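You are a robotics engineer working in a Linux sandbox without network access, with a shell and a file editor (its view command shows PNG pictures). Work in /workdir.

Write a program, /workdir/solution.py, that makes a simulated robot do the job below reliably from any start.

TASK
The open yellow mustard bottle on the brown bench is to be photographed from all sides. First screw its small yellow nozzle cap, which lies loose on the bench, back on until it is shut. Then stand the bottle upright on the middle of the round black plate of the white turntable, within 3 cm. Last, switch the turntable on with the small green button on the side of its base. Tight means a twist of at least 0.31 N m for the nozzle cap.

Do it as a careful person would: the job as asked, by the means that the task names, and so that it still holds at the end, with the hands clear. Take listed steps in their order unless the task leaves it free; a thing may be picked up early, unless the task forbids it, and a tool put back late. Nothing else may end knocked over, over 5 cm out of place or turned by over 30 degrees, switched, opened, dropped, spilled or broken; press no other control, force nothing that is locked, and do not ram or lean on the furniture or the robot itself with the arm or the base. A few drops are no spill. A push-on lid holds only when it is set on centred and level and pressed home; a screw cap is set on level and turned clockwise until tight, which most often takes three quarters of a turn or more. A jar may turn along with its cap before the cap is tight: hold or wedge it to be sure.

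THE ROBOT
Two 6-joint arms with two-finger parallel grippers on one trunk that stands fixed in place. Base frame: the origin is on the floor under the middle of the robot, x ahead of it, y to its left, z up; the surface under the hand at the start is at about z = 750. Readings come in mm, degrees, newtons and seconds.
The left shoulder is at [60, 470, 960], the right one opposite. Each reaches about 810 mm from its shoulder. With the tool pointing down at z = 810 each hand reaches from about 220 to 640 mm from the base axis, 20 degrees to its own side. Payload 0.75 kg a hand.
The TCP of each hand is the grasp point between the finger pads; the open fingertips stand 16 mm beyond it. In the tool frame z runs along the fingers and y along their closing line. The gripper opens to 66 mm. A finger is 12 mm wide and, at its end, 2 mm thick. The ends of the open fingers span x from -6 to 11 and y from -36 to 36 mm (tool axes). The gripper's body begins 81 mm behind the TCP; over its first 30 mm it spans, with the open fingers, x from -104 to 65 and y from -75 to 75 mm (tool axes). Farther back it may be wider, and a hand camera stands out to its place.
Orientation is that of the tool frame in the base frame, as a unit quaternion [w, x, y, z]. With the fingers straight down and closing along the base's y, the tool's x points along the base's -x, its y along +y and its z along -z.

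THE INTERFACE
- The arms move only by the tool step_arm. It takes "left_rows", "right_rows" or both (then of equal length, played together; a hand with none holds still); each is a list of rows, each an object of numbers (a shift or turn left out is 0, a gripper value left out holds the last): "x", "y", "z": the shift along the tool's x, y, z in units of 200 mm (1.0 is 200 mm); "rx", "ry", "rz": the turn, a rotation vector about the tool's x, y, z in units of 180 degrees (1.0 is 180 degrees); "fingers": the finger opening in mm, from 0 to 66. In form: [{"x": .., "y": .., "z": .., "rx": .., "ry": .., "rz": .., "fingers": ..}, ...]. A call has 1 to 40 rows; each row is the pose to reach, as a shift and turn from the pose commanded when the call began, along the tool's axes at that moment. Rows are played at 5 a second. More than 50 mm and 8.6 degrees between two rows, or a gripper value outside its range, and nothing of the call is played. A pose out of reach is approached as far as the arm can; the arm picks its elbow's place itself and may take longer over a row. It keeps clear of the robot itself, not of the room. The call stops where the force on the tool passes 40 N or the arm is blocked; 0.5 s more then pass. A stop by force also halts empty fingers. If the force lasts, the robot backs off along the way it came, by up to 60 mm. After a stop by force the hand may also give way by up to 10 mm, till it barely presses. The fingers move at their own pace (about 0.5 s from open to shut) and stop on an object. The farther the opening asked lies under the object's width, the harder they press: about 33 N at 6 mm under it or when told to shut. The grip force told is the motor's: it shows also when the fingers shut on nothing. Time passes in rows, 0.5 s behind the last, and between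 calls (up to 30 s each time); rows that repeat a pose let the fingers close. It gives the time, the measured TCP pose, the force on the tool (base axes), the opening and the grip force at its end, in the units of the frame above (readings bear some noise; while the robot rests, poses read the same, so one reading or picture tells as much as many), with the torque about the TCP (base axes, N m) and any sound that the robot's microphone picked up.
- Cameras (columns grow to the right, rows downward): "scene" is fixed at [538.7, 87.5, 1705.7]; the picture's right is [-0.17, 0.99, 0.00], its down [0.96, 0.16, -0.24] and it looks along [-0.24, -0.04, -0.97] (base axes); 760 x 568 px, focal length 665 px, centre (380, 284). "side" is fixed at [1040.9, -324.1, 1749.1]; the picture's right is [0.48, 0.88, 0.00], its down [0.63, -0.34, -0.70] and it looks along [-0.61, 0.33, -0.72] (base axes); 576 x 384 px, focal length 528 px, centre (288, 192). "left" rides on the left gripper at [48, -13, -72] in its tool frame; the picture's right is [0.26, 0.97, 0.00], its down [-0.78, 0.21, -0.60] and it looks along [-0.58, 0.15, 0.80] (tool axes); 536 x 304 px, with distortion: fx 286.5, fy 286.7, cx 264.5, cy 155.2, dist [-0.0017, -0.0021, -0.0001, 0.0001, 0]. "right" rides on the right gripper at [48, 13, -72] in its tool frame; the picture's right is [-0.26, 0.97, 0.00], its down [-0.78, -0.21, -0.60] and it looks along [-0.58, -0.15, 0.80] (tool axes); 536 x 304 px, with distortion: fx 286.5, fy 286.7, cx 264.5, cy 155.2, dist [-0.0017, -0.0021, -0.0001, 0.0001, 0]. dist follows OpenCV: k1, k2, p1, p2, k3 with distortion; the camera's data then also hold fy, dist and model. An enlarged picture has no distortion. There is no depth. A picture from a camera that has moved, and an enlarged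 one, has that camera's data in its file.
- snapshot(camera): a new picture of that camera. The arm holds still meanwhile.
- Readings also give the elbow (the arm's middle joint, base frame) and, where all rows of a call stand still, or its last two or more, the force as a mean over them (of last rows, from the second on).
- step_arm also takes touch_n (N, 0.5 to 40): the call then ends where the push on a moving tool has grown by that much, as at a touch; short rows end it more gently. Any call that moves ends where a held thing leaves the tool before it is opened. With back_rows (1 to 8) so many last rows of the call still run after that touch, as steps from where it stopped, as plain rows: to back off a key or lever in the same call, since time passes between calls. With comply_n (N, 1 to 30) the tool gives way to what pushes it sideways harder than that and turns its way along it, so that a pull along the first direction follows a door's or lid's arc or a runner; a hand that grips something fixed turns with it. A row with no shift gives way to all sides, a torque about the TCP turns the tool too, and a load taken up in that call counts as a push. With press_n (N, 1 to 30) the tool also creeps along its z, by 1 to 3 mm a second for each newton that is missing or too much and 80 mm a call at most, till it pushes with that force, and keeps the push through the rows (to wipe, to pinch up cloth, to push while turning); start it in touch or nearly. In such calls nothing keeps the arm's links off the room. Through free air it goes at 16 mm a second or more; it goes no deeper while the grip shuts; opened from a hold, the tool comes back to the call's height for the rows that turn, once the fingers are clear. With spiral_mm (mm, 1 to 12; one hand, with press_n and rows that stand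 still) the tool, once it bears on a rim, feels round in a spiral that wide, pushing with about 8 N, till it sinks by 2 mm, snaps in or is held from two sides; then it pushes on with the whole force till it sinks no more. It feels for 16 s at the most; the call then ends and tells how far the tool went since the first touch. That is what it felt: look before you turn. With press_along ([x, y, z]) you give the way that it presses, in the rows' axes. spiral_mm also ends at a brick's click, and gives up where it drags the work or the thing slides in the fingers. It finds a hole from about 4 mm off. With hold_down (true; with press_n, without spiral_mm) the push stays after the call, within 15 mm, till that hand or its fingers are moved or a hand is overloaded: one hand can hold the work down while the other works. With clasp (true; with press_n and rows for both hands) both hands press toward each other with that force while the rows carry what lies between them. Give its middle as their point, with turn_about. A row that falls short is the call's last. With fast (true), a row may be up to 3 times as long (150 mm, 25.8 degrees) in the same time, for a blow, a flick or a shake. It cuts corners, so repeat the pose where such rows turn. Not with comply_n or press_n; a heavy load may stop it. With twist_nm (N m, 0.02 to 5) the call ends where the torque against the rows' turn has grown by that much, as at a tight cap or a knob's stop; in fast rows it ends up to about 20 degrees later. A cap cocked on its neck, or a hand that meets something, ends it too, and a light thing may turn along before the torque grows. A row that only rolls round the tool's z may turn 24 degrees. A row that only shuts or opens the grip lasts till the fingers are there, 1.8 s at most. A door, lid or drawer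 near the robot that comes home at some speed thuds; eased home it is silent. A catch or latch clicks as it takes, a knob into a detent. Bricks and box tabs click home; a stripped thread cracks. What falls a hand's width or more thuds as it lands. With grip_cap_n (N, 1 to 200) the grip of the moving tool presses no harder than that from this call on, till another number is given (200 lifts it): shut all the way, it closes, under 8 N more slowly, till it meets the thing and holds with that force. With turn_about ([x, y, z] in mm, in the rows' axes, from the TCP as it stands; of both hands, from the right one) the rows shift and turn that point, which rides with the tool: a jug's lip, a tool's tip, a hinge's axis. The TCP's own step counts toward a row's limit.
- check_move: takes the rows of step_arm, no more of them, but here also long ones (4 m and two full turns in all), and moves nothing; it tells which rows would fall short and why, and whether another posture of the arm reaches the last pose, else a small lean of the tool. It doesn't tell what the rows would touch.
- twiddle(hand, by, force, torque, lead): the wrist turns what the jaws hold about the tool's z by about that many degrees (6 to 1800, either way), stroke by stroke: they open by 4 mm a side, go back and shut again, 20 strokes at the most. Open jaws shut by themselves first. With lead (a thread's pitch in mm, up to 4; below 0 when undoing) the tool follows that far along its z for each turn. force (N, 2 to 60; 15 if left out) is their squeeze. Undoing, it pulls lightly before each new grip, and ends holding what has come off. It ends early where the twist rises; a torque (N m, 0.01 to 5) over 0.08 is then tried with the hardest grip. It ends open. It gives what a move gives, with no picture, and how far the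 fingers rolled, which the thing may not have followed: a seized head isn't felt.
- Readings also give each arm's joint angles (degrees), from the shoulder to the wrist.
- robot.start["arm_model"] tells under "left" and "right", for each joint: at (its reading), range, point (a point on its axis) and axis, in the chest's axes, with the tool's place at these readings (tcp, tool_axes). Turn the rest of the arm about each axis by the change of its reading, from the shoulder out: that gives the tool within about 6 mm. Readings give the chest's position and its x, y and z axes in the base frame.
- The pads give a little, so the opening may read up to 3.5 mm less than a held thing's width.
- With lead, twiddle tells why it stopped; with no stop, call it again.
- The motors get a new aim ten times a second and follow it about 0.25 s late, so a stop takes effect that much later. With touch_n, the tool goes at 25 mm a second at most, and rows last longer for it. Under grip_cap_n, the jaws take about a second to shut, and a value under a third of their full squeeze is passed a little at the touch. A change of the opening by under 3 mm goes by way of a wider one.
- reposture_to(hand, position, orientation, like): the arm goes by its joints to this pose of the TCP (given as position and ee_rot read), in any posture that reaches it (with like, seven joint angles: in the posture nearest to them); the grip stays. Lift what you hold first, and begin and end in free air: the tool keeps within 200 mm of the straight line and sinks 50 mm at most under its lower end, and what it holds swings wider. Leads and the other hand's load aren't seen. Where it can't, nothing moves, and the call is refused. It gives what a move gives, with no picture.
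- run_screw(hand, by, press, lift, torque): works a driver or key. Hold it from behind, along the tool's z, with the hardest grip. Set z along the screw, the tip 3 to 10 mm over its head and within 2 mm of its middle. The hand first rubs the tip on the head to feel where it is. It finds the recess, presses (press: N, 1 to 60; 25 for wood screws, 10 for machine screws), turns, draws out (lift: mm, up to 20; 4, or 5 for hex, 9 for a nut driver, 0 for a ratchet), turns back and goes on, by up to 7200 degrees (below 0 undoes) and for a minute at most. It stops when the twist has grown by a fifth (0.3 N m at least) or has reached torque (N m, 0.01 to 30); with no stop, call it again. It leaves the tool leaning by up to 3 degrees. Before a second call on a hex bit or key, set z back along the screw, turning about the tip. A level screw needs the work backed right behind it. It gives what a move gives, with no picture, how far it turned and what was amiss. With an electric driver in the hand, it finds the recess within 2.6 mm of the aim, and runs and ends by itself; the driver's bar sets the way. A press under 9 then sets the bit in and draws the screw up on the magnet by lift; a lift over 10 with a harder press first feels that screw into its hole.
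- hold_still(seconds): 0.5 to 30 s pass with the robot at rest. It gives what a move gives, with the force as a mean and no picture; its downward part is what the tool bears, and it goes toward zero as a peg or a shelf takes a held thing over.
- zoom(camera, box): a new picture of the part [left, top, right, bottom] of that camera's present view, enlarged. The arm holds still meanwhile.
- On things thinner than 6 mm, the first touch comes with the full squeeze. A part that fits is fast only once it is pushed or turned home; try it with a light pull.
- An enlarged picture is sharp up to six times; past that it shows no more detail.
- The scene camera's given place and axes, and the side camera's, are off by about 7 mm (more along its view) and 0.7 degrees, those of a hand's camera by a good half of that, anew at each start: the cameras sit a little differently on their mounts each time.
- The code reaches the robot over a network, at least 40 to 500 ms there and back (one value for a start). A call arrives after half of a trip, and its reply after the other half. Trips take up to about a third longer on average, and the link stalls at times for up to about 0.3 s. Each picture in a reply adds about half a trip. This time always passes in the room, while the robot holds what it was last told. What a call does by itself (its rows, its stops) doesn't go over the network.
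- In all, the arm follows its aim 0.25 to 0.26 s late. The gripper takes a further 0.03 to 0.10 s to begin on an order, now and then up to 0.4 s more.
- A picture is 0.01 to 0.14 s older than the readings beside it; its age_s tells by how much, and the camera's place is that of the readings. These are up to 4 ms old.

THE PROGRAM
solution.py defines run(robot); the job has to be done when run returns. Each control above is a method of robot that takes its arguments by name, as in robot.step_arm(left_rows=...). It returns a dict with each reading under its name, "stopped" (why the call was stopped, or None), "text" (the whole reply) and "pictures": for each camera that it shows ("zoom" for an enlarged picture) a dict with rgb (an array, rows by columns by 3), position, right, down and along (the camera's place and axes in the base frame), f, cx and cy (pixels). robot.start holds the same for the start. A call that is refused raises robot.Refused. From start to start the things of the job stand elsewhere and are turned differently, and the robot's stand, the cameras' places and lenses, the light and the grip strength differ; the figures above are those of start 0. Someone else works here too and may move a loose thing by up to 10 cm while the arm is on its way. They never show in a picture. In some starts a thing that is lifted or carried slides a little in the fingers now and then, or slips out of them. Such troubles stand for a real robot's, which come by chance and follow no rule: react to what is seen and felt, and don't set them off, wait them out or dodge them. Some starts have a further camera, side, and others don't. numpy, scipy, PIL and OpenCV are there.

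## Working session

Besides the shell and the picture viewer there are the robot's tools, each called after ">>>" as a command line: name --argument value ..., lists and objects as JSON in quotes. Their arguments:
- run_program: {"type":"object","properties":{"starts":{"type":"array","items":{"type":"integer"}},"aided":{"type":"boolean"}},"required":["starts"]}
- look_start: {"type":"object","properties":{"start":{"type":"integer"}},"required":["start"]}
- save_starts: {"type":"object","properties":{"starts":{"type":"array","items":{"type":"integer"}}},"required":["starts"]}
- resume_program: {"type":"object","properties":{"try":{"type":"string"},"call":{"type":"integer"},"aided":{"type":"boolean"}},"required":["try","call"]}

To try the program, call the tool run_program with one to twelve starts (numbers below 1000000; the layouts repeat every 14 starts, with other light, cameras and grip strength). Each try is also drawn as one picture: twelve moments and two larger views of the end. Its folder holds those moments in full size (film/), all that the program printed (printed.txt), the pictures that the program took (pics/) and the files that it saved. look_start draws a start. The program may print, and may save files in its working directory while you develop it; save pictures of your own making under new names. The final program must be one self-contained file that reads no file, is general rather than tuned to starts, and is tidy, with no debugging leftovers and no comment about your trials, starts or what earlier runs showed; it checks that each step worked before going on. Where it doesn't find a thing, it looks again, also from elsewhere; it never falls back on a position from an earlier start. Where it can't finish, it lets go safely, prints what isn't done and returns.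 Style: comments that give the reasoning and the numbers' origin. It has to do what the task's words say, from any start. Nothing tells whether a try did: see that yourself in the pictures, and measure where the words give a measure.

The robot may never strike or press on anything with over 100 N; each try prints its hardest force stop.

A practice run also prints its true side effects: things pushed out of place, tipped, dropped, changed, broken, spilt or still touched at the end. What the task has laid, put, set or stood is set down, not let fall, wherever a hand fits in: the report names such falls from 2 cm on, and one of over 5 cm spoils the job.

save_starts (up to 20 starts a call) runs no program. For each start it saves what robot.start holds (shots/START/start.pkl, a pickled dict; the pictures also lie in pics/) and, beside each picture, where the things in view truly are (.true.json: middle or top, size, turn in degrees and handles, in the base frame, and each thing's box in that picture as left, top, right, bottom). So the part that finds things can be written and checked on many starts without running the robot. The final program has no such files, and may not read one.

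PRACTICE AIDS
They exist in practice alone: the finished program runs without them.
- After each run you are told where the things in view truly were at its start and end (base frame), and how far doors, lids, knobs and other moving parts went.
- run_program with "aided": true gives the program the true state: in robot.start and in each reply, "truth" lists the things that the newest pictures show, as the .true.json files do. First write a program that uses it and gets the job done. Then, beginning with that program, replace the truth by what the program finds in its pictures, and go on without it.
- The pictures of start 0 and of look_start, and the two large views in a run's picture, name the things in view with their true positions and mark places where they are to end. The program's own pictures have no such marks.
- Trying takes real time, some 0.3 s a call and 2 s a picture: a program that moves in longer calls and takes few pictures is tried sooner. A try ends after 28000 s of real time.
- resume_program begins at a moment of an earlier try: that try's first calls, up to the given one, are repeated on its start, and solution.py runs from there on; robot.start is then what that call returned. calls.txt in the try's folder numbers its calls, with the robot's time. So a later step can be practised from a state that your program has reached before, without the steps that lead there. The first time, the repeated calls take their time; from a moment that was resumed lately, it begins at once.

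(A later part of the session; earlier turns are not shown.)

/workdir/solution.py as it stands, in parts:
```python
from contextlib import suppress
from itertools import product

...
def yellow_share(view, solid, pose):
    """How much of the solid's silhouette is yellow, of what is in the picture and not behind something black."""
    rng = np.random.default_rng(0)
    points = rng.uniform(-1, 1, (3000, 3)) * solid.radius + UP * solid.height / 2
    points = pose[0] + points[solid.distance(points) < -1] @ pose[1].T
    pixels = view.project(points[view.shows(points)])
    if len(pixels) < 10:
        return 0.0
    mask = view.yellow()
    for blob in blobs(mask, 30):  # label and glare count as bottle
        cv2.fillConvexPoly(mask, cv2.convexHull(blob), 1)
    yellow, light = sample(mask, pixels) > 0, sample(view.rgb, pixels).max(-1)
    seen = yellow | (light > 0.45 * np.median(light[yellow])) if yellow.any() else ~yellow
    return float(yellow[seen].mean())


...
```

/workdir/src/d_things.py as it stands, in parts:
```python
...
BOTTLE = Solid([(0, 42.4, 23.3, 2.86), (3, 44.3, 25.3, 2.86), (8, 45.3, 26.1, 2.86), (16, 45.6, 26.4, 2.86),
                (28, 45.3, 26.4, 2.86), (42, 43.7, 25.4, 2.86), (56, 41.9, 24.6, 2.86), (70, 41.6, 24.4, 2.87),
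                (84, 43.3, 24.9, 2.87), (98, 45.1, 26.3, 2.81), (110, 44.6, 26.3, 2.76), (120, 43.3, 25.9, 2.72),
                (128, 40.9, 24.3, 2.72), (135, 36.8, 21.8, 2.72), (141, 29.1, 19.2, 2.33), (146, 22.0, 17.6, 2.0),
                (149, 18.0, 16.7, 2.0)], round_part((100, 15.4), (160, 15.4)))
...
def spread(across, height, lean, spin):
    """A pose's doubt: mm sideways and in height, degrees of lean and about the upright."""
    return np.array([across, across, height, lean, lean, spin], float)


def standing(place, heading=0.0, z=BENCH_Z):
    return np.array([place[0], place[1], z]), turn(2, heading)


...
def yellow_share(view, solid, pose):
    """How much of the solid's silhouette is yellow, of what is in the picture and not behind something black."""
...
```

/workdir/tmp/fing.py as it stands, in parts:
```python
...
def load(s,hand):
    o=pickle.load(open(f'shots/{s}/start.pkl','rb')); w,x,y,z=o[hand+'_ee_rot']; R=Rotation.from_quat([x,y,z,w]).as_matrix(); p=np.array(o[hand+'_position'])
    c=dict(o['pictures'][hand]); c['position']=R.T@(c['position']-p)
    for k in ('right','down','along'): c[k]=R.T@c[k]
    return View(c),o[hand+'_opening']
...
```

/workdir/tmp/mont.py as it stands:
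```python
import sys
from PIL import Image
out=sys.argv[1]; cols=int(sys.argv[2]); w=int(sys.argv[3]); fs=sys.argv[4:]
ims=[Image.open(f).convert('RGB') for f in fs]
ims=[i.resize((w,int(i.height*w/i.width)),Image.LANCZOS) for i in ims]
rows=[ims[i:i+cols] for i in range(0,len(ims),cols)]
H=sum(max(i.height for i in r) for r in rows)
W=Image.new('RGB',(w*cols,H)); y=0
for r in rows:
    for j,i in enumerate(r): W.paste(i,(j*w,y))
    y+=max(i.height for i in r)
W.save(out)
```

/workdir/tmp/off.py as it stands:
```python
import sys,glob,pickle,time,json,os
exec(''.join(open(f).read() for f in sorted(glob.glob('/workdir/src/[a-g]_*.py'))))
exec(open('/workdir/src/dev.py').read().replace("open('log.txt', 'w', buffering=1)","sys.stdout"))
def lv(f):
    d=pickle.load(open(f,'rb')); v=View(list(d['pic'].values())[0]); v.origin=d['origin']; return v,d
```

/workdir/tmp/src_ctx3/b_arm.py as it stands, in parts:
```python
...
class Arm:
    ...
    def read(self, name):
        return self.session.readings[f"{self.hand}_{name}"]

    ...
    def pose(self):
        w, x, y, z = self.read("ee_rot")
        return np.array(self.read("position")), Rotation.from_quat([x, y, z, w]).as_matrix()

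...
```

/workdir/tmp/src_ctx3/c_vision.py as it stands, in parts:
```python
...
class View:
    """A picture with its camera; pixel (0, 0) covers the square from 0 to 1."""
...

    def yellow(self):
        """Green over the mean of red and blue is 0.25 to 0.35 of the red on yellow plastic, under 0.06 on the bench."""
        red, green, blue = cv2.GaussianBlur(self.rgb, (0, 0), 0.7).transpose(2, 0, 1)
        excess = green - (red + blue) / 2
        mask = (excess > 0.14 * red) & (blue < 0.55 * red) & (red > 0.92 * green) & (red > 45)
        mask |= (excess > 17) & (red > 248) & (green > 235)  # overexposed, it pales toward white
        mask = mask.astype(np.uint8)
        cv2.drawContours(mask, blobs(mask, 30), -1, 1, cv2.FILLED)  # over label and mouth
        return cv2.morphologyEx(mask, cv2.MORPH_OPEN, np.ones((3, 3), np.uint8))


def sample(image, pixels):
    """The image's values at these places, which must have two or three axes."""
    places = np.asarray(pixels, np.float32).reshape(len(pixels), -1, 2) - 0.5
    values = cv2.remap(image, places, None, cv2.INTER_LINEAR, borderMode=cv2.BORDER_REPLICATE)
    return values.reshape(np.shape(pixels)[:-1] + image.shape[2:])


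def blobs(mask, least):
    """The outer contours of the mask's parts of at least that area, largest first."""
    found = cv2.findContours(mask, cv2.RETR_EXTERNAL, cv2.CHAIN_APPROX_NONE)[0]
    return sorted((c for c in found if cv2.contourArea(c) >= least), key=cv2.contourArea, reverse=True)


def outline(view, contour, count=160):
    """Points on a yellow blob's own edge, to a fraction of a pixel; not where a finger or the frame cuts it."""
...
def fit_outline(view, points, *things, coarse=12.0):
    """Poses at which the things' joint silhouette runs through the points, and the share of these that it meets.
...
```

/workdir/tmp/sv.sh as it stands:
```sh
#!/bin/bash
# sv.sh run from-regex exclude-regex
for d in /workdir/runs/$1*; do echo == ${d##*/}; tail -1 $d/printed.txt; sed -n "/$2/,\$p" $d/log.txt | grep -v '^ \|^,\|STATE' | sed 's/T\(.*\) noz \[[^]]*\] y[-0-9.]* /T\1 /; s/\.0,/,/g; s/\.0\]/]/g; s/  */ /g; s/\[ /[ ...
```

```bash
cd /workdir; cp solution.py tmp/sol_v1_dev.py; tmp/sv.sh 032_start7 'aligned' 'mv \|steer\|down \[' 150 | head -70; for s in 2 9 13; do tmp/sv.sh 032_start$s survey 'mv \|steer\|down \[\|fit\|roll\|push\|button w' 140; done
```

```text
== 032_start7
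[103] T aligned t1 | mus [309, -7, 830] y-92.0 t0 [0. -1. 106.]
[111] T touched t1 | mus [310, -7, 830] y-92.0 t0 [0. 0. 93.]
[112] fit2 0.64 neck [307.7 1. 911.7] up [-3.9 0. ] hd -90 cap-neck [1.1 0.5 -6.4] capup [-5.1 -1.9] capmid-botmid [-5.9 -0. 90.3]
[113] roll 19.7 [311.5 -1.1 922.4] tw 0.09 lag 0.43 36.0 
[114] roll 39.9 [311.1 -1.5 922.2] tw 0.06 lag 0.14 36.0 
[115] roll 59.8 [311.5 -1.5 922.1] tw 0.06 lag 0.27 36.0 
[116] roll 79.7 [311.7 -1.7 922. ] tw 0.12 lag 0.35 36.0 
[122] T regripped 35.6 t1 | mus [311, -7, 830] y-91.0 t0 [0. 0. 92.]
[123] roll 99.1 [311.9 -1.4 923.4] tw 0.13 lag 0.73 35.6 
[124] roll 119.5 [311.9 -2.4 923.4] tw 0.14 lag 0.4 35.6 
[125] roll 139.5 [311.7 -2.5 923. ] tw 0.17 lag 0.31 36.0 
[126] roll 159.4 [311. -2.8 922.5] tw 0.18 lag 0.45 36.0 
[127] roll 179.4 [311. -2.3 922.1] tw 0.06 lag 0.43 36.4 
[128] roll 199.2 [311.1 -1.6 921.8] tw 0.11 lag 0.65 36.4 
[129] roll 219.0 [311.2 -1.6 921.6] tw 0.11 lag 0.88 36.0 
[130] roll 239.4 [311.3 -1.7 921.5] tw 0.16 lag 0.41 36.0 
[131] roll 259.4 [311.2 -2. 921.6] tw 0.16 lag 0.44 36.0 
[132] roll 279.3 [310.9 -2.1 921.7] tw 0.21 lag 0.56 35.9 
[133] roll 299.4 [310.2 -2.2 921.5] tw 0.03 lag 0.42 35.9 
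[134] roll 319.5 [309.3 -2. 921.6] tw 0.1 lag 0.4 35.9 
[135] roll 338.6 [309.1 -0.9 921.2] tw 0.29 lag 1.26 35.9 
[136] roll 339.1 [308.9 -0.9 921.2] tw 0.29 lag 1.21 35.9 
[137] roll 339.9 [308.8 -0.8 921.2] tw 0.32 lag 0.95 35.9 
[138] roll 340.0 [308.9 -0.8 921.2] tw 0.3 lag 1.31 35.9 
[139] roll 340.3 [308.9 -0.7 921.2] tw 0.35 lag 1.58 35.9 
[140] roll 341.0 [309.1 -0.6 921.2] tw 0.3 lag 1.39 35.9 
[141] roll 341.3 [309. -0.6 921.2] tw 0.38 lag 1.51 35.9 
[142] roll 341.7 [309. -0.6 921.1] tw 0.41 lag 1.66 35.9 
[143] roll 342.4 [308.9 -0.4 921. ] tw 0.35 lag 1.44 35.8 
[144] roll 342.6 [308.8 -0.3 921. ] tw 0.37 lag 1.73 35.8 
[145] roll 343.3 [308.9 0.1 920.8] tw 0.43 lag 1.58 35.8 
[146] roll 343.8 [308.7 -0. 920.9] tw 0.39 lag 1.55 35.8 
[147] roll 344.4 [308.6 0.1 920.8] tw 0.44 lag 1.49 35.8 
[148] roll 344.8 [308.6 0.2 920.7] tw 0.41 lag 1.54 35.8 
[149] roll 344.8 [308.6 0.2 920.7] tw 0.47 lag 2.04 35.8 
[150] roll 345.5 [308.3 0.2 920.8] tw 0.49 lag 1.88 35.8 
[151] roll 346.4 [308.2 0.6 920.8] tw 0.44 lag 1.41 35.8 
[152] roll 346.5 [308.1 0.7 920.7] tw 0.44 lag 1.86 35.8 
[153] roll 347.2 [308. 0.7 920.7] tw 0.45 lag 1.66 35.8 
[154] roll 347.6 [308.2 0.7 920.4] tw 0.48 lag 1.73 35.8 
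[155] roll 347.8 [308.1 0.7 920.4] tw 0.51 lag 2.01 35.8 
[156] roll 348.4 [308.1 0.7 920.4] tw 0.49 lag 1.97 35.8 
[157] roll 348.9 [308.1 0.6 920.4] tw 0.46 lag 1.98 35.8 
[158] roll 349.4 [308.3 1. 920.3] tw 0.5 lag 1.93 35.8 
[159] roll 349.8 [308.2 0.8 920.4] tw 0.47 lag 2.09 35.8 
[160] roll 350.7 [308.1 0.8 920.2] tw 0.51 lag 1.62 35.8 
[161] roll 350.8 [308.2 1. 920.2] tw 0.48 lag 2.02 35.8 
[162] roll 351.2 [308.1 0.9 920.3] tw 0.55 lag 2.16 35.8 
[163] T tight t1 | mus [310, -7, 830] y-92.0 t1 [1. -1. 89.]
[174] survey (array([293., 3., 750.]), 87) None (array([454., 161., 797.]), 0) 0
[174] off centre 226
[174] plate margin 38
[174] move left 25 -93 0 90 [453.7 161.4 797. ] 7
[177] fit bottle [0.83, 0.83] [306.1 -10.5 740.6] up [-2.2 0.5] hd -94
[179] fit bottle [0.87, 0.88] [304.9 -7. 739.9] up [-1.9 -0.1] hd -95
[181] fit bottle [0.7, 0.71] [304.9 -6.3 740.4] up [-1.8 -0.8] hd -95
[183] fit bottle [0.56, 0.53] [306.8 -5.6 740.2] up [-2.1 -0.8] hd -95
[185] T before closing t0 | mus [310, -7, 830] y-92.0 t0 [0. 0. 89.]
[187] T closed 50.4 t0 | mus [310, -7, 830] y-92.0 t0 [-1. 0. 89.]
[191] T lifted t1 | mus [309, -7, 921] y-92.0 t1 [1. 1. 89.]
[198] T carried t2 | mus [470, 162, 914] y9.0 t2 [3. 0. 89.]
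[199] fit bottle [0.5, 0.5] [455.1 174. 839.9] up [1. -0.5] hd 9
[199] centre [453.4 160.9 797. ] [455.1 174. 839.9]
[201] fit bottle []
[201] centre [453.3 161.4 797. ] None
[212] T down t1 | mus [466, 143, 877] y8.0 t1 [2. 0. 89.]
[215] T open t0 | mus [465, 143, 877] y8.0 t0 [0. 0. 89.]
[219] survey (array([450., 154., 797.]), 8) None (array([454., 161., 797.]), 0) 0
[219] off centre 8
== 032_start2
[5] survey (array([508., -126., 750.]), 0) (array([398., -111., 750.]), 0) (array([470., 137., 797.]), -1) 31
[5] capping margin -81
[5] better 28
[5] move right 55 0 0 90 [290. 0. 750.] 86
[16] T before closing t0 | mus [510, -114, 830] y180.0 t0 [-110. 14. -63.]
[18] T closed 52.7 t0 | mus [510, -116, 830] y-180.0 t1 [-110. 16. -63.]
[22] T lifted t0 | mus [513, -119, 922] y179.0 t1 [-113. 19. -155.]
[30] T carried t0 | mus [290, 3, 928] y-96.0 t4 [110. -103. -161.]
[52] T down t0 | mus [292, 13, 831] y-94.0 t2 [108. -113. -64.]
[55] T open t0 | mus [295, 12, 830] y-94.0 t0 [105. -112. -63.]
[59] survey (array([294., 2., 750.]), 86) (array([398., -111., 750.]), 0) (array([470., 137., 797.]), -1) 31
[59] capping margin 28
[79] T before closing t0 | mus [295, 12, 830] y-94.0 t0 [105. -112. -63.]
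[81] T closed 50.6 t0 | mus [295, 12, 830] y-94.0 t0 [105. -112. -63.]
[83] T pressed t0 | mus [295, 11, 830] y-94.0 t0 [105. -111. -63.]
[94] T closed 35.5 t0 | mus [296, 10, 830] y-94.0 t0 [106. -110. -63.]
[98] in hand [1.2 0.7 17.1] [-0.3 -1.3 -57. ]
[108] T aligned t1 | mus [296, 9, 830] y-94.0 t0 [0. 1. 101.]
[115] T touched t0 | mus [296, 9, 830] y-94.0 t0 [0. 0. 93.]
[117] TEXT step_arm the right tool went since the first touch: [1.2, 1, -0.5]
[118] T spiralled t0 | mus [297, 10, 830] y-94.0 t0 [0. 0. 93.]
[129] T regripped 35.9 t1 | mus [297, 9, 830] y-93.0 t1 [1. -1. 92.]
[142] TEXT step_arm stopped in row 20 (right hand): the torque grew by the amount asked; the commanded pose is now the measured one
[166] T tight t3 | mus [295, 9, 832] y-95.0 t3 [-2. -4. 88.]
[177] survey (array([294., 0., 750.]), 84) None (array([470., 137., 797.]), -1) 31
[177] off centre 223
[177] plate margin 38
[177] move left 40 -96 0 90 [470.5 137.1 797. ] -102
[188] T before closing t0 | mus [295, 11, 830] y-96.0 t0 [0. 0. 89.]
[190] T closed 52.0 t0 | mus [295, 10, 830] y-96.0 t0 [0. 0. 89.]
[194] T lifted t2 | mus [293, 12, 880] y-101.0 t2 [2. -1. 89.]
[201] T carried t1 | mus [468, 148, 883] y-106.0 t1 [1. 1. 89.]
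[202] centre [470.5 137. 797. ] [468.6 126.8 832.7]
[204] centre [470.4 137.1 797. ] [467.6 138.8 828.9]
[210] T down t1 | mus [469, 157, 877] y-105.0 t1 [1. 0. 89.]
[213] T open t0 | mus [469, 158, 877] y-105.0 t0 [0. 0. 89.]
[217] survey (array([468., 147., 797.]), 75) None (array([471., 137., 797.]), 0) 31
[217] off centre 10
[219] turned by 0
[221] turned by 0
[221] press left 55 [371. 79.8 769. ]
[235] TEXT step_arm heard: click
[241] survey (array([477., 135., 797.]), -50) None (array([470., 137., 797.]), -1) 31
[241] off centre 7
[243] turned by 58
== 032_start9
Setback: the left camera does not find the bottle.
[6] survey (array([322., -126., 750.]), 0) (array([395., -251., 750.]), 0) (array([468., 188., 797.]), 0) 0
[6] capping margin -32
[6] better 42
[6] move right 70 0 0 30 [330. -80. 750.] -259
[17] T before closing t0 | mus [327, -112, 830] y180.0 t0 [73. -123. -63.]
[19] T closed 53.2 t0 | mus [327, -113, 830] y-180.0 t1 [73. -122. -63.]
[21] T lifted t0 | mus [326, -114, 864] y-180.0 t1 [74. -121. -97.]
[28] T carried t0 | mus [338, -65, 863] y-78.0 t3 [62. -170. -96.]
[38] T down t0 | mus [343, -58, 830] y-78.0 t1 [57. -177. -63.]
[41] T open t0 | mus [341, -58, 830] y-77.0 t0 [59. -177. -63.]
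[45] survey (array([337., -71., 750.]), -258) (array([395., -251., 750.]), 0) (array([468., 188., 797.]), 0) 0
[45] capping margin 44
[59] SETBACK the left camera does not find the bottle
[63] survey (array([337., -72., 750.]), -258) (array([395., -251., 750.]), 0) (array([468., 188., 797.]), 0) 0
[63] capping margin 44
[83] T before closing t0 | mus [341, -58, 830] y-77.0 t0 [59. -177. -63.]
[85] T closed 50.5 t0 | mus [343, -58, 830] y-77.0 t0 [57. -177. -63.]
[87] T pressed t0 | mus [343, -59, 830] y-77.0 t0 [57. -176. -63.]
[108] T closed 35.7 t0 | mus [344, -60, 830] y-77.0 t0 [56. -175. -63.]
[112] in hand [-0. -1.1 19.6] [0.1 0.2 -57. ]
[122] T aligned t1 | mus [344, -60, 830] y-78.0 t0 [0. 0. 104.]
[127] T touched t0 | mus [344, -60, 830] y-77.0 t0 [0. 0. 93.]
[139] T regripped 35.9 t0 | mus [344, -60, 830] y-78.0 t0 [0. 0. 92.]
[170] T tight t1 | mus [344, -61, 831] y-79.0 t1 [-1. -1. 88.]
[181] survey (array([341., -73., 750.]), -259) None (array([468., 188., 797.]), 0) 0
[181] off centre 290
[181] plate margin 38
[181] move left 25 -79 0 90 [468.1 188.5 797. ] -81
[192] T before closing t0 | mus [346, -59, 830] y-79.0 t0 [0. 0. 89.]
[194] T closed 50.6 t0 | mus [347, -60, 830] y-79.0 t0 [0. 0. 89.]
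[198] T lifted t0 | mus [349, -59, 920] y-79.0 t0 [-1. 0. 89.]
[207] T carried t2 | mus [476, 203, 914] y-81.0 t2 [1. -2. 89.]
[208] centre [468. 188.2 797. ] [474.3 191. 840.2]
[219] T down t1 | mus [478, 202, 877] y-81.0 t1 [1. -1. 89.]
[222] T open t0 | mus [478, 203, 877] y-81.0 t0 [0. 0. 89.]
[226] survey (array([476., 193., 797.]), -263) None (array([468., 188., 797.]), 0) 0
[226] off centre 9
[228] turned by 1
[230] turned by 0
[230] press left 62 [368.7 130.9 769. ]
[247] TEXT step_arm heard: click
[253] survey (array([469., 181., 797.]), -4) None (array([468., 188., 797.]), 0) 0
[253] off centre 8
[255] turned by 68
== 032_start13
Setback: the left arm was stopped: it found no way there; nothing moved.
[6] survey (array([379., 5., 750.]), 3) (array([354., -189., 750.]), 0) (array([569., 141., 797.]), 0) 48
[6] capping margin -22
[6] better 30
[6] move right 55 3 0 30 [390. -60. 750.] -268
[17] T before closing t0 | mus [377, 12, 830] y180.0 t0 [-26. -192. -63.]
[19] T closed 52.9 t0 | mus [377, 12, 830] y180.0 t0 [-26. -192. -63.]
[21] T lifted t0 | mus [377, 9, 856] y179.0 t1 [-26. -189. -89.]
[27] T carried t0 | mus [384, -50, 859] y-88.0 t3 [-33. -130. -92.]
[37] T down t0 | mus [389, -41, 830] y-88.0 t0 [-38. -139. -63.]
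[40] T open t0 | mus [389, -41, 830] y-89.0 t0 [-38. -139. -63.]
[44] survey (array([390., -49., 750.]), -269) (array([354., -189., 750.]), 0) (array([569., 141., 797.]), 0) 51
[44] capping margin 19
[58] SETBACK the left camera does not find the bottle
[62] survey (array([390., -49., 750.]), -269) (array([354., -189., 750.]), 0) (array([569., 141., 797.]), 0) 49
[62] capping margin 19
[71] SETBACK the left arm was stopped: it found no way there; nothing moved
[72] survey (array([390., -49., 750.]), -269) (array([354., -189., 750.]), 0) (array([569., 141., 797.]), 0) 51
[72] capping margin 19
[92] T before closing t0 | mus [389, -41, 830] y-89.0 t0 [-38. -139. -63.]
[94] T closed 50.8 t0 | mus [392, -42, 830] y-88.0 t1 [-41. -138. -63.]
[96] T pressed t0 | mus [392, -42, 830] y-88.0 t0 [-41. -138. -63.]
[109] T closed 35.8 t0 | mus [392, -43, 830] y-88.0 t0 [-37. -135. -63.]
[113] in hand [2.1 -1.2 18. ] [0.2 0.3 -57. ]
[125] T aligned t1 | mus [392, -43, 830] y-88.0 t0 [1. 0. 106.]
[133] T touched t1 | mus [393, -43, 830] y-88.0 t0 [0. 0. 93.]
[145] T regripped 35.8 t0 | mus [393, -43, 830] y-88.0 t0 [0. 0. 92.]
[179] T tight t1 | mus [392, -43, 830] y-89.0 t1 [0. -1. 89.]
[190] survey (array([393., -50., 750.]), -270) None (array([569., 141., 797.]), 0) 48
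[190] off centre 259
[190] plate margin 38
[190] move left 25 -90 40 90 [568.8 141.1 797. ] -50
[201] T before closing t0 | mus [393, -42, 830] y-89.0 t0 [0. 0. 89.]
[203] T closed 50.8 t0 | mus [393, -42, 830] y-89.0 t0 [0. 0. 89.]
[206] T slid t0 | mus [387, -1, 830] y-90.0 t0 [0. 0. 89.]
[210] T lifted t1 | mus [394, -5, 920] y-88.0 t1 [-1. -1. 89.]
[217] T carried t2 | mus [574, 137, 922] y-49.0 t2 [-3. 0. 89.]
[218] centre [568.1 140.6 797. ] [581. 131.5 834.3]
[220] centre [568.2 140.8 797. ] [559.3 136.8 833.7]
[222] centre [568.1 140.8 797. ] [579. 140. 833.9]
[238] T down t1 | mus [557, 139, 877] y-50.0 t1 [-1. -1. 89.]
[241] T open t0 | mus [559, 140, 877] y-50.0 t0 [0. 0. 89.]
[245] survey (array([559., 132., 797.]), -51) None (array([568., 141., 797.]), 2) 49
[245] off centre 13
[247] turned by 0
[249] turned by 0
[249] press left 45 [471. 80.3 769. ]
[264] TEXT step_arm heard: click
[270] survey (array([567., 158., 797.]), 15) None (array([569., 141., 797.]), 2) 51
[270] off centre 17
[272] turned by 55
```

View /workdir/runs/032_start13/film.png

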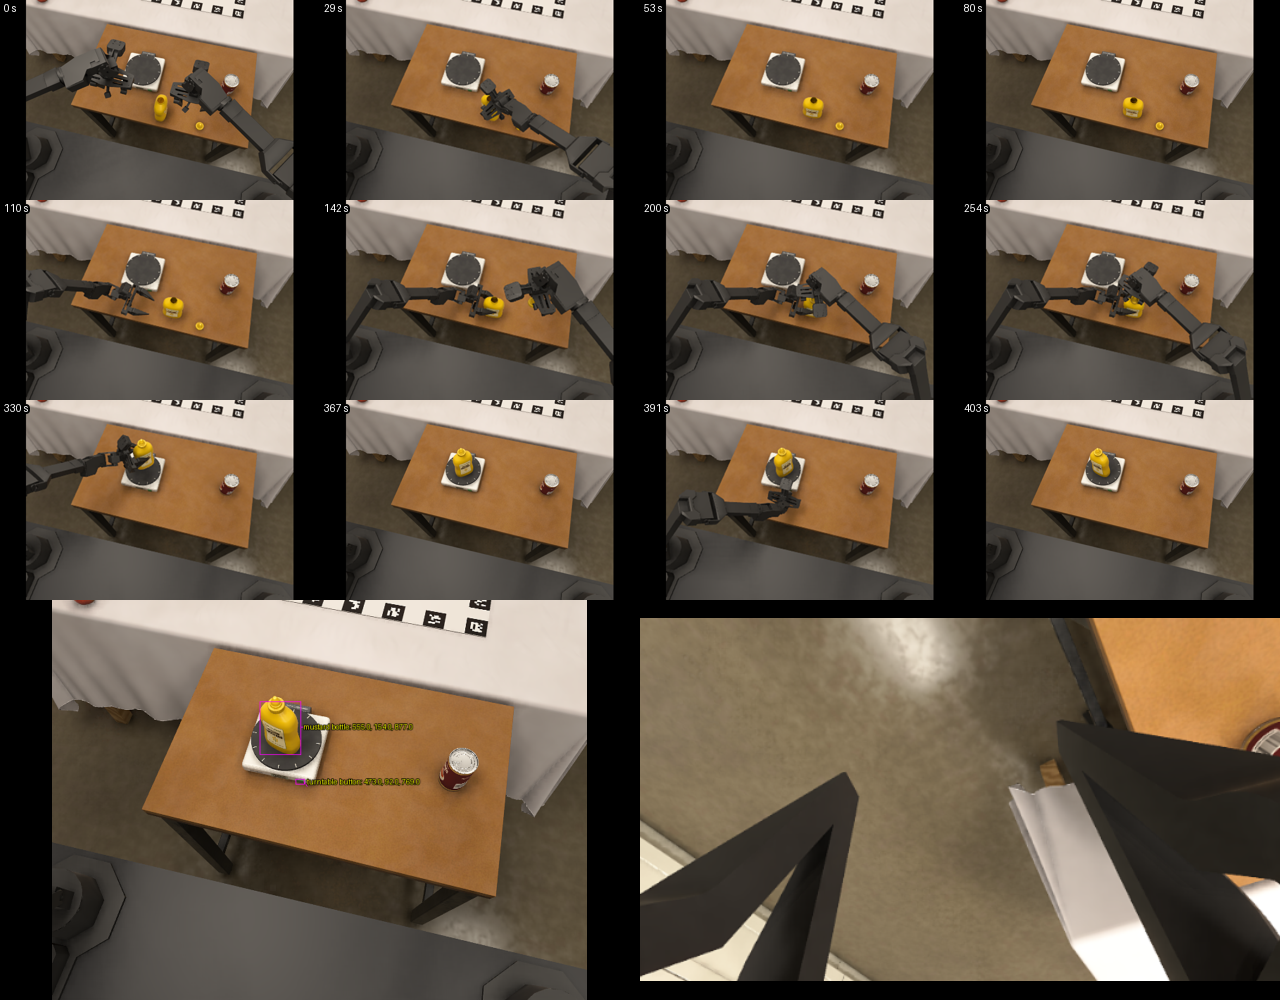

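```bash
cd /workdir; sed -n '/^\[5[3-9]\]/p' runs/032_start9/log.txt | cut -c1-170; echo; sed -n '/^\[\(5[4-8]\|6[89]\|7[01]\)\]/p' runs/032_start13/log.txt | cut -c1-200; sed -n '/^\[\(18[5-9]\|19[0-9]\|20[0-9]\)\]/p' runs/032_start2/log.txt | cut -c1-170; sed -n '70,73p' runs/032_start13/calls.txt | cut -c1-300; python3 tmp/mont.py tmp/m0.png 2 536 runs/032_start9/f059.png runs/032_start13/f058.png runs/032_start9/f077.png runs/032_start9/f079.png
```

```text
[53]    mv r [ 296.6 -130.2 1059.4] err [-2.  -1.6 -0.6] [ 0.1  0.1 -0.1] q [55 11 76  0 93 43] 66.1 
[54]    mv r [ 263.2 -520.4 1076.4] err [ 3.2 -0.4 -3.6] [0.5 0.9 0.1] q [-14 -28 113   0  95   1] 66.1 
[55]    mv l [ 312.1   53.1 1058.9] err [ 2.1  0.9 -1.1] [ 0.5 -0.3  0.6] q [ 47   0 124 -56 -36  44] 65.9 
[56]    mv l [311.9  51.3 870. ] err [ 1.9 -0.9  1.7] [-0.3 -0.1 -0.1] q [ 47  32 129 -34 -64  11] 65.9 
[57]     fit bottle [0.67, 0.58] [370.  -58.7 751.2] up [-0.9  1. ] hd -79
[58]    mv l [354.1  37.9 845.7] err [ 3.8 -0.4  2. ] [-0.7 -0.5  0.3] q [ 43  40 118 -40 -65  13] 65.9 
[59]     fit bottle []
[59] SETBACK the left camera does not find the bottle

[54]    mv l [ 389.4   79.8 1052.6] err [ 0.5  2.1 -7.4] [0.8 0.5 0.5] q [ 31  12 108 -83 -57  61] 66.0 
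[55]    mv l [387.8  75.7 870.2] err [-1.1 -2.   1.9] [ 0.  -0.  -0.1] q [ 31  37 112 -67 -66  29] 66.0 
[56]     fit bottle [0.76] [429.5 -41.9 777.6] up [1.7 0.9] hd -87
[57]    mv l [430.   48.4 874.5] err [ 3.8 -5.4  2.7] [-0.7 -0.9 -0.2] q [ 32  42 101 -66 -63  35] 66.0 
[58]     fit bottle []
[58] SETBACK the left camera does not find the bottle
[68]    mv r [334.1 -39.5 961.9] err [ 0.3 -1.  -0.6] [-0.2  0.2  0.1] q [57 31 63  2 84 51] 65.9 
[69]     fit bottle [0.99, 1.0] [385.3 -25.9 750.2] up [ 0.4 -2.2] hd -85
[70]    mv r [ 348.3 -106.9 1061.7] err [ 0.3 -3.2  1.7] [ 0.3 -0.1 -0.1] q [51 22 60  0 98 51] 65.9 
[71]    mv r [ 262.3 -519.4 1076.5] err [ 2.3  0.6 -3.5] [0.1 1.1 0.1] q [-14 -28 113   0  96   1] 65.9 
[71]    mv l [ 260.5  520.  1075.1] err [-128.4  442.3   15.1] [55.7 72.4 84.1] q [-14 -28 114   0  95   1] 66.0 it found no way there; nothing moved
[71] SETBACK the left arm was stopped: it found no way there; nothing moved
[185]    mv l [290.1  41.1 834. ] err [-0.8 -0.3 -0.4] [-0.1  0.6  0.2] q [  48   27  117   96   36 -133] 66.0 
[186]     fit bottle [1.0] [289.3   7.2 744.4] up [-1.3  1.9] hd -97
[187]    mv l [287.8   8.2 834.7] err [ 0.4  1.  -0.1] [ 0.  -0.1 -0. ] q [  51   30  111   95   33 -129] 66.0 
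[188]    T before closing noz [295.0, 11.0, 919.0] y87.0 t0 | mus [295.0, 11.0, 830.0] y-96.0 t0 [ 0.  0. 89.]
[190]    T closed 52.0 noz [295.0, 10.0, 919.0] y87.0 t0 | mus [295.0, 10.0, 830.0] y-96.0 t0 [ 0.  0. 89.]
[191]    mv l [289.2   6.1 874. ] err [ 1.2 -1.6  9.3] [-0.5 -1.2 -0.1] q [  52   25  110   87   33 -120] 53.3 
[192]    mv l [288.1   8.6 887. ] err [ 0.1  0.9 -7.7] [0.6 0.6 0.2] q [  51   23  110   81   34 -112] 53.3 
[193]    mv l [288.1   7.5 924.2] err [ 0.1 -0.2 -0.5] [ 0.   0.1 -0.1] q [  51   18  108   73   35 -103] 53.3 
[194]    T lifted noz [295.0, 11.0, 969.0] y82.0 t2 | mus [293.0, 12.0, 880.0] y-101.0 t2 [ 2. -1. 89.]
[195]    mv l [317.5  30.8 929.2] err [0.1 0.4 4.9] [-0.3 -0.7  0. ] q [  46   18  107   71   40 -105] 53.3 
[196]    mv l [345.7  54.2 924.6] err [-1.1  1.   0.2] [ 0.   0.3 -0.3] q [  40   20  105   68   46 -107] 53.3 
[197]    mv l [375.8  75.5 923.9] err [-0.3 -0.6 -0.6] [-0.2 -0.1  0.4] q [  35   22  103   66   50 -108] 53.3 
[198]    mv l [405.8  98.7 924.7] err [ 0.4 -0.2  0.2] [ 0.3 -0.1  0. ] q [  30   24   98   63   55 -108] 53.3 
[199]    mv l [435.5 121.7 923.6] err [ 0.7 -0.1 -1. ] [ 0.1 -0.1 -0.4] q [  26   27   93   60   61 -109] 53.2 
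[200]    mv l [463.2 145.1 925. ] err [-0.9  0.5  0.3] [-0.  -0.1  0.3] q [  22   30   88   58   65 -110] 53.2 
[201]    T carried noz [469.0, 149.0, 972.0] y76.0 t1 | mus [468.0, 148.0, 883.0] y-106.0 t1 [ 1.  1. 89.]
[202]     fit bottle [0.68, 0.7] [468.6 126.8 832.7] up [ 0.9 -0.8] hd -102
[202] centre [470.5 137.  797. ] [468.6 126.8 832.7]
[203]    mv l [463.5 156.1 919.8] err [-0.1 -0.5 -5.2] [ 0.   0.4 -0.3] q [  20   30   89   58   66 -111] 53.2 
[204]     fit bottle [0.78, 0.79] [467.6 138.8 828.9] up [ 1.7 -1.6] hd -103
[204] centre [470.4 137.1 797. ] [467.6 138.8 828.9]
[205]      down [462.3 156.5 918.9] -5.8 [10.3, -4.3, 0.4] [-0.2 -1.2 -0.1  0.7  0.  -0.1] 
[206]      down [462.3 156.1 918.7] 0.0 [6.8, -2.6, 3.0] [-0.2 -0.6 -0.1  0.5 -0.1 -0.3] 
[207]      down [463.5 155.1 918.3] 5.6 [4.2, -2.5, 6.1] [-0.2 -0.2  0.1  0.3 -0.2 -0.4] 
[208]      down [463.5 154.6 918. ] 11.3 [3.1, -0.2, 10.0] [-0.2  0.4  0.1  0.  -0.4 -0.6] 
[209]      down [464.4 153.9 917.8] 17.1 [1.0, 2.1, 17.9] [-0.1  0.8  0.3 -0.5 -0.8 -1.3] 
70 89.8 s step_arm
71 91.9 s reposture_to
72 92.1 s snapshot
73 94.8 s reposture_to
```

View /workdir/tmp/m0.png

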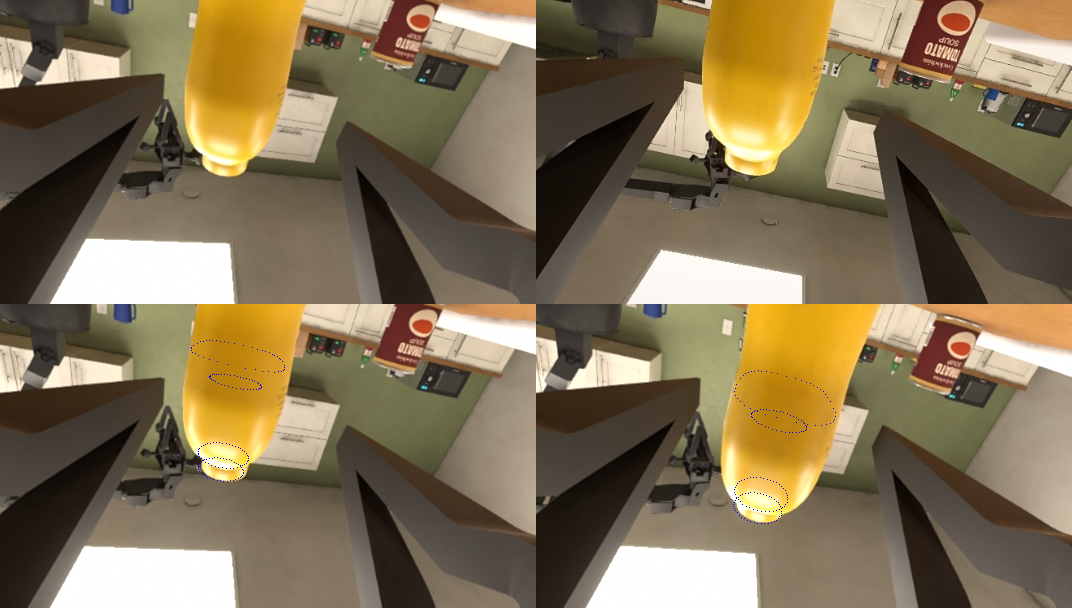

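```bash
cd /workdir; cat > tmp/an4.py <<'EOF'
exec(open('/workdir/tmp/off.py').read())
ims=[]
for f,g in (('runs/032_start9/f059.pkl',standing([370,-58.7],-79,751.2)),('runs/032_start13/f058.pkl',standing([429.5,-41.9],-87,777.6))):
    v,d=lv(f); m=v.yellow(); im=v.rgb.astype(np.uint8).copy()
    for blob in blobs(m,2000)[:3]:
        pts=outline(v,blob); (pose,),share=fit_outline(v,pts,(BOTTLE,g,spread(6,6,2,3)),coarse=BOTTLE.radius/7)
        print(len(pts),pose[0],share,yellow_share(v,BOTTLE,pose), cv2.contourArea(blob))
        cv2.drawContours(im,[blob],-1,(0,0,255))
        for u in pts: cv2.circle(im,tuple(u.astype(int).tolist()),1,(255,0,0))
    ims.append(im)
Image.fromarray(np.hstack(ims)).resize((1608,456)).save('tmp/v.png')
EOF
python3 tmp/an4.py
```

```text
66 [361.8 -57.7 751.2] 0.36363636363636365 1.0 10652.0
82 [422.8 -36.4 776.1] 0.35365853658536583 1.0 16251.0
```

View /workdir/tmp/v.png

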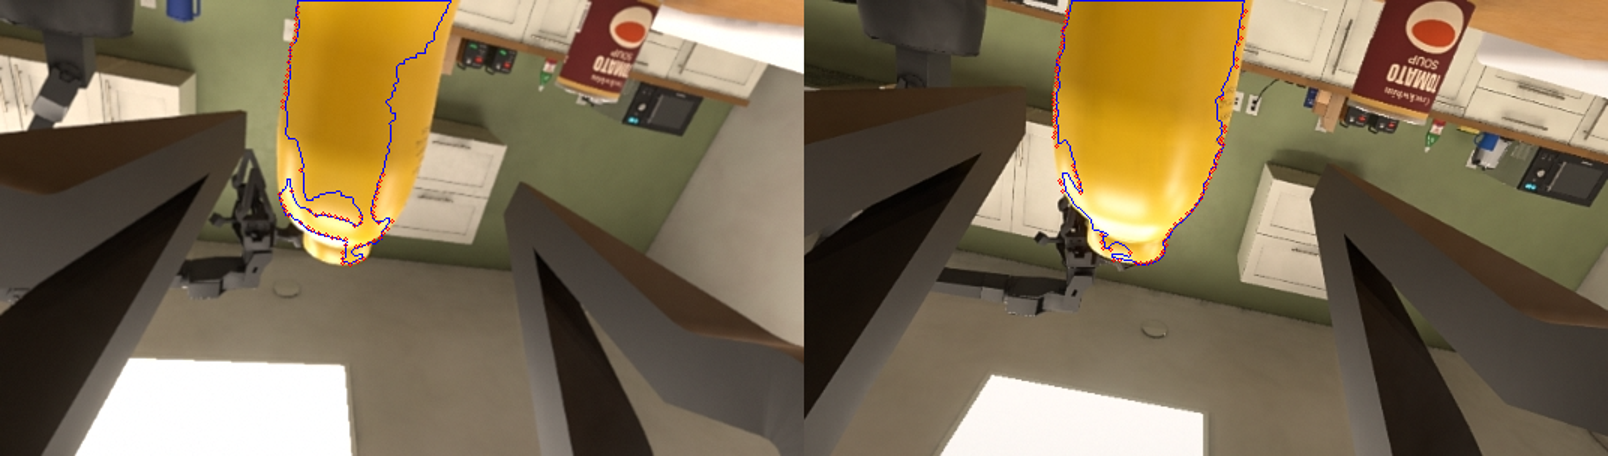

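```bash
cd /workdir; cat > tmp/an5.py <<'EOF'
exec(open('/workdir/tmp/off.py').read())
np.set_printoptions(precision=2)
def hue(rgb):
    r,g,b=cv2.GaussianBlur(rgb,(0,0),0.7).transpose(2,0,1); return (g-b)/np.maximum(r-b,1),(r-b)/np.maximum(r,1),r
for s in range(20):
    o=pickle.load(open(f'shots/{s}/start.pkl','rb')); out=f'{s:2d}'
    for cam in ('scene','left','right'):
        v=View(o['pictures'][cam]); h,sat,r=hue(v.rgb); m=cv2.erode(v.yellow(),np.ones((3,3)))>0
        bench=(sat>0.35)&(r>90)&~(cv2.dilate(v.yellow(),np.ones((9,9)))>0)&(h>0.25)&(r<250)
        out+=f' |{cam[0]} bench {np.percentile(h[bench],[50,99]) if bench.any() else None} s{np.median(sat[bench]):.2f} r{np.median(r[bench]):.0f} y {np.percentile(h[m],[3,50]) if m.sum()>50 else None}'
    print(out)
EOF
python3 tmp/an5.py; ls runs/*/f*.pkl | wc -l
```

```text
 0 |s bench [0.55 0.58] s0.55 r189 y [0.64 0.86] |l bench [0.52 0.55] s0.57 r173 y None |r bench [0.52 0.55] s0.57 r158 y [0.72 0.8 ]
 1 |s bench [0.5  0.64] s0.62 r177 y [0.58 0.77] |l bench [0.5  0.53] s0.62 r167 y [0.69 0.74] |r bench [0.51 0.67] s0.63 r159 y [0.7  0.75]
 2 |s bench [0.52 0.7 ] s0.63 r155 y [0.59 0.77] |l bench [0.48 0.61] s0.64 r201 y [0.71 0.8 ] |r bench [0.5  0.68] s0.63 r171 y [0.64 0.76]
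 3 |s bench [0.46 0.55] s0.62 r157 y [0.51 0.74] |l bench [0.47 0.65] s0.62 r161 y [0.68 0.75] |r bench [0.47 0.51] s0.62 r160 y [0.67 0.74]
 4 |s bench [0.54 0.57] s0.55 r147 y [0.64 0.83] |l bench [0.49 0.52] s0.61 r148 y None |r bench [0.56 0.59] s0.37 r98 y None
 5 |s bench [0.48 0.58] s0.61 r190 y [0.56 0.75] |l bench [0.49 0.53] s0.61 r175 y [0.7  0.74] |r bench [0.46 0.56] s0.64 r192 y [0.66 0.71]
 6 |s bench [0.51 0.54] s0.58 r230 y [0.61 0.98] |l bench [0.49 0.64] s0.61 r165 y [0.69 0.74] |r bench [0.46 0.49] s0.63 r149 y [0.58 0.74]
 7 |s bench [0.52 0.55] s0.60 r220 y [0.59 0.85] |l bench [0.52 0.55] s0.60 r180 y [0.7  0.75] |r bench [0.5  0.65] s0.62 r195 y [0.69 0.75]
 8 |s bench [0.53 0.56] s0.59 r170 y [0.6  0.82] |l bench [0.5  0.65] s0.60 r149 y [0.69 0.74] |r bench [0.55 0.58] s0.51 r139 y [0.68 0.85]
 9 |s bench [0.52 0.54] s0.60 r192 y [0.59 0.82] |l bench [0.47 0.51] s0.63 r185 y None |r bench [0.49 0.52] s0.61 r146 y [0.58 0.77]
10 |s bench [0.55 0.58] s0.55 r191 y [0.7  0.86] |l bench [0.49 0.51] s0.61 r150 y None |r bench [0.48 0.62] s0.63 r163 y [0.58 0.75]
11 |s bench [0.5  0.59] s0.61 r228 y [0.58 0.96] |l bench [0.5  0.53] s0.60 r159 y [0.7  0.76] |r bench [0.48 0.6 ] s0.62 r187 y [0.7  0.76]
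12 |s bench [0.5  0.61] s0.61 r187 y [0.75 0.85] |l bench [0.44 0.62] s0.68 r148 y [0.66 0.66] |r bench [0.44 0.55] s0.67 r154 y [0.66 0.71]
13 |s bench [0.49 0.52] s0.64 r146 y [0.58 0.75] |l bench [0.48 0.62] s0.64 r163 y [0.57 0.72] |r bench [0.52 0.67] s0.62 r187 y [0.59 0.76]
14 |s bench [0.51 0.54] s0.57 r178 y [0.57 0.81] |l bench [0.45 0.48] s0.62 r173 y [0.68 0.72] |r bench [0.49 0.52] s0.58 r155 y [0.76 0.78]
15 |s bench [0.5  0.53] s0.58 r212 y [0.58 0.91] |l bench [0.49 0.64] s0.61 r139 y [0.68 0.71] |r bench [0.46 0.49] s0.61 r168 y [0.59 0.75]
16 |s bench [0.49 0.52] s0.60 r190 y [0.58 0.79] |l bench [0.5  0.53] s0.59 r141 y [0.73 0.77] |r bench [0.47 0.51] s0.62 r147 y [0.63 0.74]
17 |s bench [0.53 0.56] s0.58 r158 y [0.73 0.79] |l bench [0.49 0.6 ] s0.62 r146 y [0.69 0.73] |r bench [0.49 0.51] s0.61 r142 y [0.6  0.74]
18 |s bench [0.49 0.52] s0.58 r188 y [0.62 0.79] |l bench [0.5  0.56] s0.60 r165 y [0.71 0.76] |r bench [0.57 0.61] s0.36 r139 y None
19 |s bench [0.46 0.49] s0.58 r192 y [0.59 0.78] |l bench [0.49 0.64] s0.59 r190 y [0.62 0.77] |r bench [0.48 0.52] s0.61 r156 y [0.68 0.76]
324
```

```bash
cd /workdir; python3 - <<'EOF'
p='/workdir/src/c_vision.py'
s=open(p).read()
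a=s.index('    def yellow(self):'); b=s.index('def sample(')
s=s[:a]+'''    @cached_property
    def yellow(self):
        """The mask of the yellow plastic."""
        red, green, blue = cv2.GaussianBlur(self.rgb, (0, 0), 0.7).transpose(2, 0, 1)
        # The hue is 0 for red and 1 for pure yellow: 0.7 to 0.85 on the plastic and, by the same camera, 0.25 less on the bench.
        hue, strong = (green - blue) / np.maximum(red - blue, 1), (red - blue) / np.maximum(red, 1)
        warm = (red > 0.92 * green) & (red > 45)
        sure = warm & (strong > 0.45) & ((hue - 0.5) * strong > 0.14)
        unclipped = sure & (red < 250)
        usual = np.median(hue[unclipped]) if unclipped.sum() > 30 else 0.8
        likely = warm & (strong > 0.3) & (hue > min(usual, 0.8) - 0.12) & (red < 250)  # under a sheen
        likely |= (red > 248) & (green > 235) & (green - (red + blue) / 2 > 17)  # overexposed, it pales toward white
        mask = cv2.morphologyEx((sure | likely).astype(np.uint8), cv2.MORPH_OPEN, np.ones((3, 3), np.uint8))
        labels = cv2.connectedComponents(mask)[1]
        seeded = np.bincount(labels[(sure | likely & (red > 248)) & (mask > 0)], minlength=labels.max() + 1) > 20
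        mask = seeded[labels].astype(np.uint8)
        cv2.drawContours(mask, blobs(mask, 30), -1, 1, cv2.FILLED)  # over label and mouth
        return mask


'''+s[b:]
open(p,'w').write(s)
import glob
for p in glob.glob('/workdir/src/*.py'):
    s=open(p).read()
    s=s.replace("    mask = view.yellow()\n    for blob in blobs(mask, 30):  # label","    mask = view.yellow.copy()\n    for blob in blobs(mask, 30):  # label").replace('.yellow()','.yellow')
    s=s.replace("from itertools import product","from functools import cached_property\nfrom itertools import product")
    open(p,'w').write(s)
EOF
cat > tmp/an6.py <<'EOF'
exec(open('/workdir/tmp/off.py').read())
import random; random.seed(int(sys.argv[1]))
fs=sys.argv[2:] or random.sample([f for f in glob.glob('runs/02[2-9]*/f*.pkl')+glob.glob('runs/032*/f*.pkl')],20)
ims=[]
for f in fs:
    v,d=lv(f); im=v.rgb.astype(np.uint8).copy()
    for blob in blobs(v.yellow,100):
        cv2.drawContours(im,[blob],-1,(0,0,255))
    im=cv2.resize(im,(400,227),interpolation=cv2.INTER_AREA); cv2.putText(im,f[5:-4],(2,222),0,0.4,(0,255,255)); ims.append(im)
while len(ims)%4: ims.append(ims[0]*0)
Image.fromarray(np.vstack([np.hstack(ims[i:i+4]) for i in range(0,len(ims),4)])).save('tmp/v.png')
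EOF
python3 tmp/an6.py 1 runs/032_start9/f059.pkl runs/032_start13/f058.pkl $(ls runs/02[2-9]*/f*.pkl runs/032*/f*.pkl | shuf -n 22 --random-source=solution.py)
```

```text
(no output)
```

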